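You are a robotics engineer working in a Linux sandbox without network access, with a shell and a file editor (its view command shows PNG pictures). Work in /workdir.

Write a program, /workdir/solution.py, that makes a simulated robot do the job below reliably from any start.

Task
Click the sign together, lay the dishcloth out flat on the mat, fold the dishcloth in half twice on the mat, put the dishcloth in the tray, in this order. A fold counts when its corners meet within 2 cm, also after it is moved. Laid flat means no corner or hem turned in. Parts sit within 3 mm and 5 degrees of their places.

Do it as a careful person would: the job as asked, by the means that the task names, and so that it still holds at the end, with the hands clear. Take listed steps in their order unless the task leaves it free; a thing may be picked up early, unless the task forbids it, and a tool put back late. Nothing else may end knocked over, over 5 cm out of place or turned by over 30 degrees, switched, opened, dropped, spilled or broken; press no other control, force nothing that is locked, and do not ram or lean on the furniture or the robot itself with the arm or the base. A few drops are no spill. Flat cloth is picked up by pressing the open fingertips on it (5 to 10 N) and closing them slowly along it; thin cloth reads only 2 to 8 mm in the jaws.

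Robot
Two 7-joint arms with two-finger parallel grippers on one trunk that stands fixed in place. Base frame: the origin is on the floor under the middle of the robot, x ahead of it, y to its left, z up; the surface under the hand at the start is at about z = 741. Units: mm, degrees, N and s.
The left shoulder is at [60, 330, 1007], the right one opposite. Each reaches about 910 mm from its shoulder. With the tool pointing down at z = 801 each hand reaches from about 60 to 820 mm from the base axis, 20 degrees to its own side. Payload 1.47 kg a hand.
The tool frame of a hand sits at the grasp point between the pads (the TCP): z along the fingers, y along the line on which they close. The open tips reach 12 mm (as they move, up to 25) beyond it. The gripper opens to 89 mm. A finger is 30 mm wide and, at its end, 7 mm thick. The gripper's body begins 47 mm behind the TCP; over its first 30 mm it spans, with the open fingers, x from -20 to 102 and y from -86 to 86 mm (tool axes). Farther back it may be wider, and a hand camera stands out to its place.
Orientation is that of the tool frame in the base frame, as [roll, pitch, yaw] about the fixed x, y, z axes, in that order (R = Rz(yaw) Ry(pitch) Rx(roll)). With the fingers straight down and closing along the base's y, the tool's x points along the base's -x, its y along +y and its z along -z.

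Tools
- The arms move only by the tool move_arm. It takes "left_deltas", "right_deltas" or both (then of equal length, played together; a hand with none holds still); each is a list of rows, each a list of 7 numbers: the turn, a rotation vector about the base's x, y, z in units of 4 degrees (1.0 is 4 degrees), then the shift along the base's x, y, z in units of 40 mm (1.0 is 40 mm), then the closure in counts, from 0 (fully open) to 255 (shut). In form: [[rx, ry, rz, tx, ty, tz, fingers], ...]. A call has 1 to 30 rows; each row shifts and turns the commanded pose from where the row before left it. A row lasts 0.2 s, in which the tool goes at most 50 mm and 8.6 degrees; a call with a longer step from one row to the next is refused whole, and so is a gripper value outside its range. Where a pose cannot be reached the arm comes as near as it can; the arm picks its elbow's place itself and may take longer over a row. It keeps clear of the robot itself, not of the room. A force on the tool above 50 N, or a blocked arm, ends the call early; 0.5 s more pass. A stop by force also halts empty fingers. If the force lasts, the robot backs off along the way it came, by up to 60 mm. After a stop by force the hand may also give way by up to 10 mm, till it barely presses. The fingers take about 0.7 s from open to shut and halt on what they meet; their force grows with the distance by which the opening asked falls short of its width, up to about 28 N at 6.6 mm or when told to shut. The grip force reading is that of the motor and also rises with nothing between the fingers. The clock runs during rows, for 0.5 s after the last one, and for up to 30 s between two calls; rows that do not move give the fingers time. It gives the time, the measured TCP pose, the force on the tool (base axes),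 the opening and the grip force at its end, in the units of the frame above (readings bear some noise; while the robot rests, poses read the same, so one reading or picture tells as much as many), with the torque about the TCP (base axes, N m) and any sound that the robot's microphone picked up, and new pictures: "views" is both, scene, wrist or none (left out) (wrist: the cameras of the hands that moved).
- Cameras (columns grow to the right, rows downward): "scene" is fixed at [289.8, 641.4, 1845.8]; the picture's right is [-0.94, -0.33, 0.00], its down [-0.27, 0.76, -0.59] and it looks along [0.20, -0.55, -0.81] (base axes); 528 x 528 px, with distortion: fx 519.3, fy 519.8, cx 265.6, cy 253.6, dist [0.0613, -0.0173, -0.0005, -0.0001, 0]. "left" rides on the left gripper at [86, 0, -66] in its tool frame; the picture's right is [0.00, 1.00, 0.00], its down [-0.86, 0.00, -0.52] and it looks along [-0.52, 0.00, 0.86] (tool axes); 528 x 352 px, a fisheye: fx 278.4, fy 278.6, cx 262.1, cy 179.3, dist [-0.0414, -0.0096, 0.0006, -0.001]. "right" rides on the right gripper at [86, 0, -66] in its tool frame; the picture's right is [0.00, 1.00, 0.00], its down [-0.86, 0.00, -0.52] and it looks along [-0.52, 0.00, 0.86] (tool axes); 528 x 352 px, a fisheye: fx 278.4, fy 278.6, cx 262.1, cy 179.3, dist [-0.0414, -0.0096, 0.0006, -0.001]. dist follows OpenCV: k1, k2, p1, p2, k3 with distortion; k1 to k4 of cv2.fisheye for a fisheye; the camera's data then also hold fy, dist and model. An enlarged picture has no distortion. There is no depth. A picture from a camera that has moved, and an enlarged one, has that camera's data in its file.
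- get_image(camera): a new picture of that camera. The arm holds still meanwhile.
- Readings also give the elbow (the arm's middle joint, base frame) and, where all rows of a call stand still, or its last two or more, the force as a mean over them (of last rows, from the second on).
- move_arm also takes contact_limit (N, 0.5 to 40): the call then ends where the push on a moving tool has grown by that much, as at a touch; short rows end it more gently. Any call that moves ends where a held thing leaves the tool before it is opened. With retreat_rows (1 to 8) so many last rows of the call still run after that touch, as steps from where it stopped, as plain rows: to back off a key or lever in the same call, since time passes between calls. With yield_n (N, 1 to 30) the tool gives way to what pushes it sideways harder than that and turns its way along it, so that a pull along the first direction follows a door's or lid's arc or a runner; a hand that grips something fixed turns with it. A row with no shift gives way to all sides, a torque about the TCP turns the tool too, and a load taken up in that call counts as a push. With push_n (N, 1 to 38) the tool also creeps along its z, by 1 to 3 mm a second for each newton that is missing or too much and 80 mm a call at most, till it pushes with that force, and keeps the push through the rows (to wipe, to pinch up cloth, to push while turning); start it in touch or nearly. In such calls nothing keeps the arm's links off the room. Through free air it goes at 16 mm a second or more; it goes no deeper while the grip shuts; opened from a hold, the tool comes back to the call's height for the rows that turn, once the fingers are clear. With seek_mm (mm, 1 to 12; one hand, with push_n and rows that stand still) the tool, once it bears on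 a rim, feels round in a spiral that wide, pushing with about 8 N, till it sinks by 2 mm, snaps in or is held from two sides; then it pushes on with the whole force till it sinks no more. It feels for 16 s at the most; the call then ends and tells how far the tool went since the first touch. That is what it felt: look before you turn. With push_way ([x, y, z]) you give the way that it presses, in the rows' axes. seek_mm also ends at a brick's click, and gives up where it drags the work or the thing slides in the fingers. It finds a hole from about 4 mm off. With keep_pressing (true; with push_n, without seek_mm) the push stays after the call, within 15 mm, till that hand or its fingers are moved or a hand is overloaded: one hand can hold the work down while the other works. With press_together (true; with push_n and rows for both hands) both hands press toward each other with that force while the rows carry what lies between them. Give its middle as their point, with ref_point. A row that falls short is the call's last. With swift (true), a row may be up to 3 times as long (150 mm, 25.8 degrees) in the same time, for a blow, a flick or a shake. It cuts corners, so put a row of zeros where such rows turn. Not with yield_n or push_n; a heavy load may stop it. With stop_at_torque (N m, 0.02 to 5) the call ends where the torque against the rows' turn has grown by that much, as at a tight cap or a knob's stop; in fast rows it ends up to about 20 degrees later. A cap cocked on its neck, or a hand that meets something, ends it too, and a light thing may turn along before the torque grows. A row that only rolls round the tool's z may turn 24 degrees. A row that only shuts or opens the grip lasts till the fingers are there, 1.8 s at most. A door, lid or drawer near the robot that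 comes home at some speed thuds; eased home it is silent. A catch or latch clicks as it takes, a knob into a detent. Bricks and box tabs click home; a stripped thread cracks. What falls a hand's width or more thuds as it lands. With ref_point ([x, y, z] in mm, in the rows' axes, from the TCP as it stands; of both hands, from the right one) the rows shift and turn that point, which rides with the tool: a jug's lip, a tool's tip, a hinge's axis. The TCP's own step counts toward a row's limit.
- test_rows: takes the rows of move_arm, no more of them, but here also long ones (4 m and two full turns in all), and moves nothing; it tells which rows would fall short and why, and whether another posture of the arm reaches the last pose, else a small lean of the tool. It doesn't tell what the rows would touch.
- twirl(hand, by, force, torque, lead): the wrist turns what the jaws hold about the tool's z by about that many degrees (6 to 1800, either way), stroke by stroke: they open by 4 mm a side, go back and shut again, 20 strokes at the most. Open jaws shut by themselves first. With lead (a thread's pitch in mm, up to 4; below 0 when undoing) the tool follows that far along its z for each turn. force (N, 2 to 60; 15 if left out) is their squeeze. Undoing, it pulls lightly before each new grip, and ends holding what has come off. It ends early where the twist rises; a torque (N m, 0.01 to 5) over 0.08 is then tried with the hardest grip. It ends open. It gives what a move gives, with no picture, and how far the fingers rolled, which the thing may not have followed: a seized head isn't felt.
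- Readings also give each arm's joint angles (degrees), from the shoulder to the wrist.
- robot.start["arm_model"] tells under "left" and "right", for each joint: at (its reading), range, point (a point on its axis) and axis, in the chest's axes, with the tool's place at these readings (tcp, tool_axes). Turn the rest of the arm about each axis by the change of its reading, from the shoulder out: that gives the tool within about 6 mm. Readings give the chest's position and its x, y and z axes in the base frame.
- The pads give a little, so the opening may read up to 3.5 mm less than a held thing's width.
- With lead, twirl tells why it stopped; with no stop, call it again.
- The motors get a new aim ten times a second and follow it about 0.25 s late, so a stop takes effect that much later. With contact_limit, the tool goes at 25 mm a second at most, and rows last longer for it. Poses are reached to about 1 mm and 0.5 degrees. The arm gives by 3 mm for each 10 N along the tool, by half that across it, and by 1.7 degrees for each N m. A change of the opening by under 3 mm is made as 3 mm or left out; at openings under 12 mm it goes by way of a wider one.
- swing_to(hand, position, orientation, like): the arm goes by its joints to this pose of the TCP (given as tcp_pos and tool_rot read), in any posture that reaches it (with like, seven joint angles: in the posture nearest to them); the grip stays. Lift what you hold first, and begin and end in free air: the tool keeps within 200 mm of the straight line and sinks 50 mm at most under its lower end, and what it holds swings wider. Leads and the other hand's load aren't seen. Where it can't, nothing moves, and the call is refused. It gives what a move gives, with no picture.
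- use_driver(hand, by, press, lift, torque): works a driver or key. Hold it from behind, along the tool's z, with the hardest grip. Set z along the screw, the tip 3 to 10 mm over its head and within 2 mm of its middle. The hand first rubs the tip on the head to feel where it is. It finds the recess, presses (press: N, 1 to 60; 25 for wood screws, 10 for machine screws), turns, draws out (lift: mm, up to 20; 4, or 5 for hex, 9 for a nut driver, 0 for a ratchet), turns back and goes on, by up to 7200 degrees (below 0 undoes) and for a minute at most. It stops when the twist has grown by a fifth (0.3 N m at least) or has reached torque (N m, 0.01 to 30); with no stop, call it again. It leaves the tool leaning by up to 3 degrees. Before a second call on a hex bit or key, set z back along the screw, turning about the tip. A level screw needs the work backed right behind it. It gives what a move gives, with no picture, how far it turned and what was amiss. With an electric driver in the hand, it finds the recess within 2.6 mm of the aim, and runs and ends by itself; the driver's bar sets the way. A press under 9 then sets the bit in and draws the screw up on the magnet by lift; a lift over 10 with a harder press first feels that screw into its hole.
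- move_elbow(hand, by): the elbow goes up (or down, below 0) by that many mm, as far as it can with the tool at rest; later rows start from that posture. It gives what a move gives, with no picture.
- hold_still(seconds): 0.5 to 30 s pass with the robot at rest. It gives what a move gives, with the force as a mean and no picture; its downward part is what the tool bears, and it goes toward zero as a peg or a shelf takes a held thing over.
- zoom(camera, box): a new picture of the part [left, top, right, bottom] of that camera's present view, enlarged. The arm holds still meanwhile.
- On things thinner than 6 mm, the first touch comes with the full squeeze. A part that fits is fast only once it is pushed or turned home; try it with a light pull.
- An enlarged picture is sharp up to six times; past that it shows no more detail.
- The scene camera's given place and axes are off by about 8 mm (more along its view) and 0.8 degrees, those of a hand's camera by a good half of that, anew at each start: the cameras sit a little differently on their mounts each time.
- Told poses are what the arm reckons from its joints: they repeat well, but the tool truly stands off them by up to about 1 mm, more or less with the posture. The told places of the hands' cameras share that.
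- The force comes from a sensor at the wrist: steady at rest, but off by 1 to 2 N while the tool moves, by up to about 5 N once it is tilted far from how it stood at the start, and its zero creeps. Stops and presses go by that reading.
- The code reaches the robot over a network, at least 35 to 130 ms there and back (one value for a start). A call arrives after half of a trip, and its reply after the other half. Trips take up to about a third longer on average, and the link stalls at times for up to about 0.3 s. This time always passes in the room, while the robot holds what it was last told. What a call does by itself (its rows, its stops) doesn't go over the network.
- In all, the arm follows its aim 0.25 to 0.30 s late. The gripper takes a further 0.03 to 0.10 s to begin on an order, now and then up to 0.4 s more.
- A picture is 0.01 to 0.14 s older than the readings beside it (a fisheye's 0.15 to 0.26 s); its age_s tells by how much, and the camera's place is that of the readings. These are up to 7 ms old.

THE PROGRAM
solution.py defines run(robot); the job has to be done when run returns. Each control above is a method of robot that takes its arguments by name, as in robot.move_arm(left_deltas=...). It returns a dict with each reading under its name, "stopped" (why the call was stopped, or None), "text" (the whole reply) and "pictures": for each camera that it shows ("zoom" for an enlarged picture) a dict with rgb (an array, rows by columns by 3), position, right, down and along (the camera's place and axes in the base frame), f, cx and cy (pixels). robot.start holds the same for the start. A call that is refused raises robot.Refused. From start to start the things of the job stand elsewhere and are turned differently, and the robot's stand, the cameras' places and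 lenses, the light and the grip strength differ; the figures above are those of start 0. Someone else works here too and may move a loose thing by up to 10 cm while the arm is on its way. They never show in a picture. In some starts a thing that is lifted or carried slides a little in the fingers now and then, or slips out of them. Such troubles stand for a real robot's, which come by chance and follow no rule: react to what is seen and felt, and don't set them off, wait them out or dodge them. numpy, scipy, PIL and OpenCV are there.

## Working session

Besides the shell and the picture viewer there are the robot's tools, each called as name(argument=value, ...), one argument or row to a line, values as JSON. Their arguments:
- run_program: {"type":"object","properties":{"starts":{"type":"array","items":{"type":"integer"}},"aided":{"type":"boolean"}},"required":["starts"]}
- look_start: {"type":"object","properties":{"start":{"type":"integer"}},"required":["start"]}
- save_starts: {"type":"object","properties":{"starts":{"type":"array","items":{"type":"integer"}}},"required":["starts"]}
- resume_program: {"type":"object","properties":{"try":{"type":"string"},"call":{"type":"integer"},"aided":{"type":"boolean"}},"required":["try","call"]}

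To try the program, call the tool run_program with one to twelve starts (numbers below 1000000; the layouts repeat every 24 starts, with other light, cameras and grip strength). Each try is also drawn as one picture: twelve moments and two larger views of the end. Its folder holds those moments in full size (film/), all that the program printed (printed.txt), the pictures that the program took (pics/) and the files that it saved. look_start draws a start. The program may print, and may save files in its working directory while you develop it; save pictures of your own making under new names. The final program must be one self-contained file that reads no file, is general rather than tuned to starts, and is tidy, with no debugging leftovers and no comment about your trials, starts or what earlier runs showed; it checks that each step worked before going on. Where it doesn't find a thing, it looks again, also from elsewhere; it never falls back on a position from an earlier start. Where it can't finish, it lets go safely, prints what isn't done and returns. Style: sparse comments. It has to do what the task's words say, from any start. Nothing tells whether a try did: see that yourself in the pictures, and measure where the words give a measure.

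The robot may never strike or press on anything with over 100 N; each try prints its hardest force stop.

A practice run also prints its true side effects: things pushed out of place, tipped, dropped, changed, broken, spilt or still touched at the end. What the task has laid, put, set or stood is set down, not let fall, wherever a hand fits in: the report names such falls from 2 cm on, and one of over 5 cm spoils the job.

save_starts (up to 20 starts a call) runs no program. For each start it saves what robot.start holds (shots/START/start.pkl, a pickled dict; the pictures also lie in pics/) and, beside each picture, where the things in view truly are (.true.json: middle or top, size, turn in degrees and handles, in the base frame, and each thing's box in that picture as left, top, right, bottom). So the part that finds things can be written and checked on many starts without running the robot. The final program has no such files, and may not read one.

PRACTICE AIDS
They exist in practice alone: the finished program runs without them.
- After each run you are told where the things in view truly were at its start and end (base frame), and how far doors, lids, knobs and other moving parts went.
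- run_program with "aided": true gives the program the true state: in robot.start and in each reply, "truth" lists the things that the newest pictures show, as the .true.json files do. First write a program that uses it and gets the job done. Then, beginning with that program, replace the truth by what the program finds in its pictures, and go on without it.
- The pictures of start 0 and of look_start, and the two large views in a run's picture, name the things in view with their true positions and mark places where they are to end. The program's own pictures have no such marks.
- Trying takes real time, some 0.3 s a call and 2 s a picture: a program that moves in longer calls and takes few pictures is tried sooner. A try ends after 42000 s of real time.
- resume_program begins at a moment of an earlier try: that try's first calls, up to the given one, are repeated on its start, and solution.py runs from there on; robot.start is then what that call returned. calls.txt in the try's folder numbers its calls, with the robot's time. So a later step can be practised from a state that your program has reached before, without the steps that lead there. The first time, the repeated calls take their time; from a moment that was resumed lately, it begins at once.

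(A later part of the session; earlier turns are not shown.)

run_program(
  starts=[271,274,290,273,268,277,278,279,280,281,282,283],
  aided=true,
)

```text
start 271: the program ran to its end; ended at 957 s after 599 calls; force stops 0; side effects: none; picture: runs/196_start271/film.png
truly, at the start (base frame, mm): card frame middle [712.0, -244.0, 768.0], turned 175.0 degrees; offer card middle [581.0, 219.0, 778.0], turned -60.0 degrees; header clip middle [592.0, 334.0, 755.0], turned -137.0 degrees; sign post middle [651.0, -147.0, 749.0], turned -98.0 degrees; sign post middle [597.0, -94.0, 749.0], turned 95.0 degrees; dishcloth middle [361.0, 337.0, 739.0], its own corners [[212.0, 542.0, 741.0], [173.0, 276.0, 679.0], [502.0, 141.0, 742.0], [592.0, 407.0, 741.0]], 100% lying open; mat top [390.0, -50.0, 741.0], turned -90.0 degrees; show tray top [499.0, -434.0, 744.0], turned -95.0 degrees; sign foot middle [615.0, 50.0, 752.0], turned -90.0 degrees; card block middle [579.0, 218.0, 750.0], turned -60.0 degrees; tray middle [499.0, -434.0, 771.0], turned -95.0 degrees; leaflet middle [812.0, 91.0, 873.0], turned -90.0 degrees
truly, at the end (base frame, mm): card frame middle [614.0, 49.0, 842.0], turned -89.0 degrees; offer card middle [614.0, 50.0, 860.0], turned -89.0 degrees; header clip middle [613.0, 49.0, 895.0], turned 91.0 degrees; sign post middle [615.0, 81.0, 790.0], turned -130.0 degrees; sign post middle [615.0, 17.0, 790.0], turned 163.0 degrees; dishcloth middle [432.0, -420.0, 750.0], its own corners [[488.0, -320.0, 761.0], [491.0, -324.0, 755.0], [496.0, -326.0, 751.0], [499.0, -329.0, 746.0]], 27% lying open; mat top [390.0, -50.0, 741.0], turned -90.0 degrees; show tray top [499.0, -433.0, 744.0], turned -95.0 degrees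; tray middle [499.0, -433.0, 772.0], turned -95.0 degrees
Trying again: the right arm was stopped: stopped (right hand): the held thing left the tool; the commanded pose is now the measured one.
Trying again: the post slipped out of the fingers.
Done.

start 274: the program ran to its end; ended at 1013 s after 625 calls; force stops 0; side effects: none; picture: runs/196_start274/film.png
truly, at the start (base frame, mm): card frame middle [700.0, -240.0, 768.0], turned -79.0 degrees; offer card middle [743.0, 162.0, 778.0], turned -100.0 degrees; header clip middle [721.0, 269.0, 755.0], turned -3.0 degrees; sign post middle [676.0, -98.0, 750.0], turned -20.0 degrees; sign post middle [767.0, -70.0, 749.0], turned 109.0 degrees; dishcloth middle [461.0, 312.0, 740.0], its own corners [[267.0, 431.0, 698.0], [274.0, 153.0, 736.0], [673.0, 198.0, 741.0], [637.0, 477.0, 741.0]], 100% lying open; mat top [490.0, -50.0, 741.0], turned -90.0 degrees; show tray top [592.0, -472.0, 744.0], turned -91.0 degrees; card block middle [741.0, 163.0, 750.0], turned -100.0 degrees; sign foot middle [715.0, 50.0, 752.0], turned -90.0 degrees; tray middle [592.0, -472.0, 771.0], turned -91.0 degrees
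truly, at the end (base frame, mm): card frame middle [715.0, 50.0, 842.0], turned 90.0 degrees; offer card middle [715.0, 51.0, 860.0], turned -90.0 degrees; header clip middle [714.0, 50.0, 895.0], turned -90.0 degrees; sign post middle [715.0, 18.0, 790.0], turned -178.0 degrees; sign post middle [715.0, 82.0, 790.0], turned 166.0 degrees; dishcloth middle [515.0, -468.0, 750.0], its own corners [[584.0, -375.0, 749.0], [565.0, -365.0, 756.0], [567.0, -363.0, 755.0], [571.0, -369.0, 745.0]], 27% lying open; mat top [490.0, -50.0, 741.0], turned -90.0 degrees; show tray top [592.0, -472.0, 744.0], turned -91.0 degrees; tray middle [592.0, -472.0, 771.0], turned -91.0 degrees
Trying again: the right arm was stopped: stopped (right hand): the held thing left the tool; the commanded pose is now the measured one.
Trying again: the post slipped out of the fingers.
Trying again: not all layers of the cloth were taken.
Done.

start 290: the program ran to its end; ended at 954 s after 614 calls; force stops 0; side effects: none; picture: runs/196_start290/film.png
truly, at the start (base frame, mm): card frame middle [746.0, -218.0, 768.0], turned 42.0 degrees; offer card middle [724.0, 163.0, 778.0], turned -62.0 degrees; header clip middle [749.0, 254.0, 755.0], turned -138.0 degrees; sign post middle [621.0, 190.0, 749.0], turned 124.0 degrees; sign post middle [667.0, -189.0, 749.0], turned -68.0 degrees; dishcloth middle [449.0, 237.0, 739.0], its own corners [[273.0, 397.0, 711.0], [276.0, 119.0, 690.0], [634.0, 90.0, 742.0], [655.0, 361.0, 741.0]], 95% lying open; mat top [490.0, -100.0, 741.0], turned -90.0 degrees; show tray top [610.0, -449.0, 744.0], turned -94.0 degrees; tray middle [610.0, -449.0, 771.0], turned -94.0 degrees
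truly, at the end (base frame, mm): card frame middle [715.0, 0.0, 842.0], turned 90.0 degrees; offer card middle [715.0, 1.0, 860.0], turned -90.0 degrees; header clip middle [714.0, 0.0, 895.0], turned 89.0 degrees; sign post middle [715.0, -32.0, 790.0], turned 0.0 degrees; sign post middle [715.0, 32.0, 790.0], turned -84.0 degrees; dishcloth middle [538.0, -438.0, 750.0], its own corners [[596.0, -337.0, 758.0], [594.0, -340.0, 755.0], [597.0, -339.0, 754.0], [598.0, -342.0, 749.0]], 27% lying open; mat top [490.0, -100.0, 741.0], turned -90.0 degrees; show tray top [610.0, -448.0, 744.0], turned -94.0 degrees; tray middle [610.0, -448.0, 772.0], turned -94.0 degrees
Trying again: the right hand did not arrive: stopped in row 3 (right hand): the held thing left the tool; the commanded pose is now the measured one.
Trying again: the frame slipped out of the fingers.
Done.

start 273: the program ran to its end; ended at 1499 s after 927 calls; force stops 0; side effects: price post1 is still touched; picture: runs/196_start273/film.png
truly, at the start (base frame, mm): card frame middle [617.0, -348.0, 769.0], turned 26.0 degrees; offer card middle [626.0, 85.0, 778.0], turned -78.0 degrees; header clip middle [719.0, 137.0, 755.0], turned -104.0 degrees; sign post middle [661.0, -264.0, 749.0], turned -124.0 degrees; sign post middle [740.0, -372.0, 749.0], turned -28.0 degrees; dishcloth middle [470.0, 277.0, 741.0], its own corners [[259.0, 416.0, 741.0], [270.0, 134.0, 741.0], [672.0, 145.0, 741.0], [661.0, 426.0, 741.0]], 100% lying open; mat top [440.0, -150.0, 741.0], turned -90.0 degrees; show tray top [560.0, -562.0, 744.0], turned -90.0 degrees; tray middle [560.0, -562.0, 771.0], turned -90.0 degrees
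truly, at the end (base frame, mm): card frame middle [617.0, -348.0, 769.0], turned 26.0 degrees; offer card middle [626.0, 85.0, 778.0], turned -78.0 degrees; header clip middle [719.0, 137.0, 755.0], turned -104.0 degrees; sign post middle [665.0, -18.0, 790.0], turned -86.0 degrees; dishcloth middle [389.0, 277.0, 737.0], its own corners [[227.0, 415.0, 681.0], [233.0, 134.0, 691.0], [589.0, 147.0, 741.0], [575.0, 428.0, 741.0]], 94% lying open; mat top [440.0, -150.0, 741.0], turned -90.0 degrees; show tray top [560.0, -562.0, 744.0], turned -90.0 degrees; tray middle [560.0, -562.0, 771.0], turned -90.0 degrees
Trying again: the right arm was stopped: stopped (right hand): the held thing left the tool; the commanded pose is now the measured one.
Trying again: the post slipped out of the fingers.
Trying again: swing_to was refused: it found no way there; nothing moved.
Trying again: the post has been moved.
Stopped: the post was not found.
Not done: clicking the sign together; laying the cloth out; folding the cloth; putting the cloth in the tray.

start 268: the program ran to its end; ended at 853 s after 540 calls; force stops 0; side effects: none; picture: runs/196_start268/film.png
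truly, at the start (base frame, mm): card frame middle [619.0, -209.0, 769.0], turned 18.0 degrees; offer card middle [644.0, 78.0, 778.0], turned -92.0 degrees; header clip middle [706.0, 148.0, 755.0], turned 96.0 degrees; sign post middle [659.0, -328.0, 749.0], turned 115.0 degrees; sign post middle [742.0, -320.0, 749.0], turned -153.0 degrees; dishcloth middle [402.0, 270.0, 739.0], its own corners [[249.0, 472.0, 741.0], [223.0, 204.0, 671.0], [547.0, 77.0, 742.0], [631.0, 345.0, 741.0]], 100% lying open; mat top [440.0, -150.0, 741.0], turned -90.0 degrees; show tray top [490.0, -585.0, 744.0], turned -92.0 degrees; card block middle [642.0, 78.0, 750.0], turned -92.0 degrees; tray middle [490.0, -585.0, 771.0], turned -92.0 degrees; sign foot middle [665.0, -50.0, 752.0], turned -90.0 degrees
truly, at the end (base frame, mm): card frame middle [665.0, -50.0, 842.0], turned 90.0 degrees; offer card middle [665.0, -49.0, 860.0], turned -90.0 degrees; header clip middle [664.0, -49.0, 895.0], turned 90.0 degrees; sign post middle [665.0, -82.0, 790.0], turned -150.0 degrees; sign post middle [665.0, -18.0, 790.0], turned -151.0 degrees; dishcloth middle [432.0, -576.0, 751.0], its own corners [[501.0, -484.0, 755.0], [495.0, -484.0, 751.0], [493.0, -479.0, 751.0], [497.0, -481.0, 748.0]], 27% lying open; mat top [440.0, -150.0, 741.0], turned -90.0 degrees; show tray top [490.0, -585.0, 744.0], turned -92.0 degrees; tray middle [490.0, -585.0, 772.0], turned -92.0 degrees
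Done.

start 277: the program ran to its end; ended at 900 s after 578 calls; force stops 0; side effects: none; picture: runs/196_start277/film.png
truly, at the start (base frame, mm): card frame middle [709.0, -202.0, 768.0], turned -128.0 degrees; offer card middle [615.0, 223.0, 778.0], turned -64.0 degrees; header clip middle [547.0, 405.0, 755.0], turned 57.0 degrees; sign post middle [599.0, -66.0, 775.0], turned -109.0 degrees; sign post middle [591.0, -142.0, 749.0], turned -141.0 degrees; dishcloth middle [373.0, 349.0, 742.0], its own corners [[222.0, 549.0, 741.0], [165.0, 282.0, 697.0], [521.0, 160.0, 742.0], [585.0, 426.0, 751.0]], 100% lying open; mat top [390.0, -50.0, 741.0], turned -90.0 degrees; show tray top [501.0, -437.0, 744.0], turned -84.0 degrees; card block middle [613.0, 223.0, 750.0], turned -64.0 degrees; sign foot middle [615.0, 50.0, 752.0], turned -90.0 degrees; leaflet middle [774.0, 87.0, 873.0], turned -91.0 degrees
truly, at the end (base frame, mm): card frame middle [614.0, 49.0, 842.0], turned -91.0 degrees; offer card middle [615.0, 48.0, 860.0], turned -91.0 degrees; header clip middle [616.0, 49.0, 895.0], turned -91.0 degrees; sign post middle [614.0, 17.0, 790.0], turned -94.0 degrees; sign post middle [615.0, 81.0, 790.0], turned 149.0 degrees; dishcloth middle [444.0, -432.0, 750.0], its own corners [[501.0, -333.0, 757.0], [495.0, -329.0, 752.0], [498.0, -329.0, 750.0], [501.0, -331.0, 745.0]], 27% lying open; mat top [390.0, -50.0, 741.0], turned -90.0 degrees; show tray top [501.0, -435.0, 744.0], turned -84.0 degrees; tray middle [501.0, -435.0, 772.0], turned -84.0 degrees
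Done.

start 278: the program ran to its end; ended at 1095 s after 672 calls; force stops 0; side effects: none; picture: runs/196_start278/film.png
truly, at the start (base frame, mm): card frame middle [751.0, -263.0, 768.0], turned -141.0 degrees; offer card middle [763.0, 161.0, 778.0], turned -71.0 degrees; header clip middle [779.0, 326.0, 755.0], turned -79.0 degrees; sign post middle [690.0, 205.0, 749.0], turned -34.0 degrees; sign post middle [721.0, -60.0, 749.0], turned 54.0 degrees; dishcloth middle [510.0, 308.0, 739.0], its own corners [[378.0, 523.0, 741.0], [322.0, 264.0, 675.0], [637.0, 106.0, 742.0], [742.0, 358.0, 741.0]], 100% lying open; mat top [540.0, -50.0, 741.0], turned -90.0 degrees; show tray top [629.0, -493.0, 744.0], turned -84.0 degrees; tray middle [629.0, -493.0, 771.0], turned -84.0 degrees
truly, at the end (base frame, mm): card frame middle [765.0, 50.0, 842.0], turned 90.0 degrees; offer card middle [764.0, 51.0, 860.0], turned -90.0 degrees; header clip middle [764.0, 51.0, 895.0], turned -90.0 degrees; sign post middle [765.0, 82.0, 790.0], turned 160.0 degrees; sign post middle [765.0, 18.0, 790.0], turned -156.0 degrees; dishcloth middle [552.0, -496.0, 750.0], its own corners [[607.0, -398.0, 758.0], [600.0, -392.0, 750.0], [606.0, -390.0, 749.0], [604.0, -394.0, 745.0]], 26% lying open; mat top [540.0, -50.0, 741.0], turned -90.0 degrees; show tray top [629.0, -493.0, 744.0], turned -84.0 degrees; tray middle [629.0, -493.0, 771.0], turned -84.0 degrees
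Trying again: the post has been moved.
Trying again: the post has been moved.
Done.

start 279: the program ran to its end; ended at 864 s after 552 calls; force stops 0; side effects: none; picture: runs/196_start279/film.png
truly, at the start (base frame, mm): card frame middle [660.0, -177.0, 768.0], turned -77.0 degrees; offer card middle [705.0, 235.0, 778.0], turned -63.0 degrees; header clip middle [572.0, 276.0, 756.0], turned 87.0 degrees; sign post middle [616.0, 240.0, 749.0], turned 106.0 degrees; sign post middle [681.0, -8.0, 749.0], turned -111.0 degrees; dishcloth middle [481.0, 402.0, 741.0], its own corners [[234.0, 454.0, 741.0], [347.0, 196.0, 742.0], [717.0, 353.0, 741.0], [604.0, 610.0, 741.0]], 100% lying open; mat top [440.0, 0.0, 741.0], turned -90.0 degrees; show tray top [496.0, -449.0, 744.0], turned -103.0 degrees; card block middle [703.0, 234.0, 750.0], turned -63.0 degrees; sign foot middle [665.0, 100.0, 752.0], turned -90.0 degrees
truly, at the end (base frame, mm): card frame middle [665.0, 100.0, 842.0], turned -90.0 degrees; offer card middle [665.0, 101.0, 860.0], turned -90.0 degrees; header clip middle [666.0, 101.0, 895.0], turned 91.0 degrees; sign post middle [665.0, 68.0, 790.0], turned 162.0 degrees; sign post middle [665.0, 132.0, 790.0], turned 159.0 degrees; dishcloth middle [423.0, -428.0, 750.0], its own corners [[500.0, -342.0, 754.0], [498.0, -344.0, 752.0], [497.0, -338.0, 753.0], [498.0, -342.0, 746.0]], 27% lying open; mat top [440.0, 0.0, 741.0], turned -90.0 degrees; show tray top [496.0, -449.0, 744.0], turned -103.0 degrees; tray middle [496.0, -449.0, 772.0], turned -103.0 degrees
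Trying again: the clip has been moved.
Done.

start 280: the program ran to its end; ended at 1111 s after 736 calls; force stops 0; side effects: none; picture: runs/196_start280/film.png
truly, at the start (base frame, mm): card frame middle [685.0, -271.0, 768.0], turned 109.0 degrees; offer card middle [735.0, 154.0, 778.0], turned -93.0 degrees; header clip middle [654.0, 177.0, 755.0], turned -109.0 degrees; sign post middle [696.0, -180.0, 749.0], turned 25.0 degrees; sign post middle [771.0, -290.0, 749.0], turned -121.0 degrees; dishcloth middle [474.0, 249.0, 742.0], its own corners [[279.0, 408.0, 740.0], [264.0, 128.0, 729.0], [661.0, 114.0, 754.0], [680.0, 375.0, 741.0]], 100% lying open; mat top [490.0, -100.0, 741.0], turned -90.0 degrees; show tray top [609.0, -524.0, 744.0], turned -99.0 degrees; tray middle [609.0, -524.0, 771.0], turned -99.0 degrees; card block middle [734.0, 154.0, 750.0], turned -93.0 degrees
truly, at the end (base frame, mm): card frame middle [715.0, -1.0, 842.0], turned -90.0 degrees; offer card middle [715.0, -2.0, 860.0], turned -90.0 degrees; header clip middle [716.0, -1.0, 895.0], turned -90.0 degrees; sign post middle [715.0, 32.0, 790.0], turned 176.0 degrees; sign post middle [715.0, -32.0, 790.0], turned 17.0 degrees; dishcloth middle [542.0, -506.0, 750.0], its own corners [[604.0, -411.0, 757.0], [602.0, -414.0, 752.0], [604.0, -412.0, 750.0], [608.0, -414.0, 749.0]], 26% lying open; mat top [490.0, -100.0, 741.0], turned -90.0 degrees; show tray top [609.0, -521.0, 744.0], turned -99.0 degrees; tray middle [609.0, -521.0, 772.0], turned -99.0 degrees
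Trying again: the right arm was stopped: stopped (right hand): the held thing left the tool; the commanded pose is now the measured one.
Trying again: the post slipped out of the fingers.
Trying again: the right hand did not arrive: stopped in row 1 (right hand): the held thing left the tool; the commanded pose is now the measured one.
Trying again: the post slipped out of the fingers.
Trying again: the right arm was stopped: stopped (right hand): the held thing left the tool; the commanded pose is now the measured one.
Trying again: the post slipped out of the fingers.
Done.

start 281: the program ran to its end; ended at 898 s after 547 calls; force stops 0; side effects: none; picture: runs/196_start281/film.png
truly, at the start (base frame, mm): card frame middle [640.0, -146.0, 769.0], turned -168.0 degrees; offer card middle [687.0, 216.0, 778.0], turned -70.0 degrees; header clip middle [717.0, 326.0, 755.0], turned -90.0 degrees; sign post middle [650.0, -49.0, 749.0], turned 162.0 degrees; sign post middle [723.0, -103.0, 749.0], turned -98.0 degrees; dishcloth middle [384.0, 328.0, 736.0], its own corners [[231.0, 485.0, 689.0], [228.0, 206.0, 674.0], [569.0, 178.0, 742.0], [584.0, 459.0, 741.0]], 92% lying open; mat top [440.0, 0.0, 741.0], turned -90.0 degrees; show tray top [495.0, -425.0, 744.0], turned -99.0 degrees; tray middle [495.0, -425.0, 771.0], turned -99.0 degrees; card block middle [686.0, 215.0, 750.0], turned -70.0 degrees; sign foot middle [665.0, 100.0, 752.0], turned -90.0 degrees
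truly, at the end (base frame, mm): card frame middle [665.0, 100.0, 842.0], turned -90.0 degrees; offer card middle [664.0, 100.0, 860.0], turned -90.0 degrees; header clip middle [664.0, 100.0, 895.0], turned -90.0 degrees; sign post middle [665.0, 132.0, 790.0], turned -151.0 degrees; sign post middle [665.0, 68.0, 790.0], turned -150.0 degrees; dishcloth middle [419.0, -408.0, 752.0], its own corners [[495.0, -321.0, 756.0], [493.0, -323.0, 750.0], [491.0, -317.0, 749.0], [492.0, -322.0, 745.0]], 25% lying open; mat top [440.0, 0.0, 741.0], turned -90.0 degrees; show tray top [495.0, -425.0, 744.0], turned -99.0 degrees; tray middle [495.0, -425.0, 772.0], turned -99.0 degrees
Trying again: the left hand did not arrive: stopped in row 3 (left hand): the held thing left the tool; the commanded pose is now the measured one.
Trying again: the card slipped out of the fingers.
Done.

start 282: the program ran to its end; ended at 825 s after 522 calls; force stops 0; side effects: none; picture: runs/196_start282/film.png
truly, at the start (base frame, mm): card frame middle [701.0, 24.0, 768.0], turned 112.0 degrees; offer card middle [765.0, 291.0, 778.0], turned -102.0 degrees; header clip middle [727.0, 407.0, 755.0], turned -135.0 degrees; sign post middle [688.0, 312.0, 749.0], turned -3.0 degrees; sign post middle [674.0, -82.0, 750.0], turned 31.0 degrees; dishcloth middle [455.0, 448.0, 739.0], its own corners [[269.0, 574.0, 696.0], [268.0, 294.0, 726.0], [664.0, 328.0, 741.0], [637.0, 608.0, 741.0]], 100% lying open; mat top [490.0, 50.0, 741.0], turned -90.0 degrees; show tray top [561.0, -386.0, 744.0], turned -88.0 degrees; tray middle [561.0, -386.0, 771.0], turned -88.0 degrees
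truly, at the end (base frame, mm): card frame middle [714.0, 150.0, 842.0], turned 90.0 degrees; offer card middle [714.0, 151.0, 860.0], turned 90.0 degrees; header clip middle [714.0, 150.0, 895.0], turned 90.0 degrees; sign post middle [714.0, 118.0, 790.0], turned -49.0 degrees; sign post middle [715.0, 182.0, 790.0], turned 168.0 degrees; dishcloth middle [512.0, -385.0, 750.0], its own corners [[569.0, -286.0, 758.0], [568.0, -283.0, 748.0], [569.0, -282.0, 746.0], [571.0, -287.0, 745.0]], 27% lying open; mat top [490.0, 50.0, 741.0], turned -90.0 degrees; show tray top [561.0, -386.0, 744.0], turned -88.0 degrees; tray middle [561.0, -386.0, 771.0], turned -88.0 degrees
Done.

start 283: the program ran to its end; ended at 895 s after 552 calls; force stops 0; side effects: none; picture: runs/196_start283/film.png
truly, at the start (base frame, mm): card frame middle [669.0, -75.0, 768.0], turned -85.0 degrees; offer card middle [709.0, 313.0, 778.0], turned -87.0 degrees; header clip middle [718.0, 443.0, 755.0], turned -23.0 degrees; sign post middle [704.0, 47.0, 749.0], turned 46.0 degrees; sign post middle [780.0, -97.0, 749.0], turned -25.0 degrees; dishcloth middle [473.0, 459.0, 740.0], its own corners [[259.0, 562.0, 708.0], [298.0, 286.0, 741.0], [694.0, 361.0, 741.0], [638.0, 637.0, 741.0]], 100% lying open; mat top [490.0, 50.0, 741.0], turned -90.0 degrees; show tray top [551.0, -321.0, 744.0], turned -99.0 degrees; tray middle [551.0, -321.0, 771.0], turned -99.0 degrees; card block middle [707.0, 313.0, 750.0], turned -87.0 degrees
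truly, at the end (base frame, mm): card frame middle [715.0, 150.0, 842.0], turned -90.0 degrees; offer card middle [715.0, 151.0, 860.0], turned -90.0 degrees; header clip middle [716.0, 152.0, 895.0], turned -90.0 degrees; sign post middle [715.0, 182.0, 790.0], turned -175.0 degrees; sign post middle [715.0, 118.0, 790.0], turned -162.0 degrees; dishcloth middle [483.0, -306.0, 751.0], its own corners [[556.0, -218.0, 755.0], [552.0, -216.0, 749.0], [556.0, -216.0, 747.0], [557.0, -218.0, 745.0]], 26% lying open; mat top [490.0, 50.0, 741.0], turned -90.0 degrees; show tray top [551.0, -321.0, 744.0], turned -99.0 degrees; tray middle [551.0, -321.0, 772.0], turned -99.0 degrees
Done.
```

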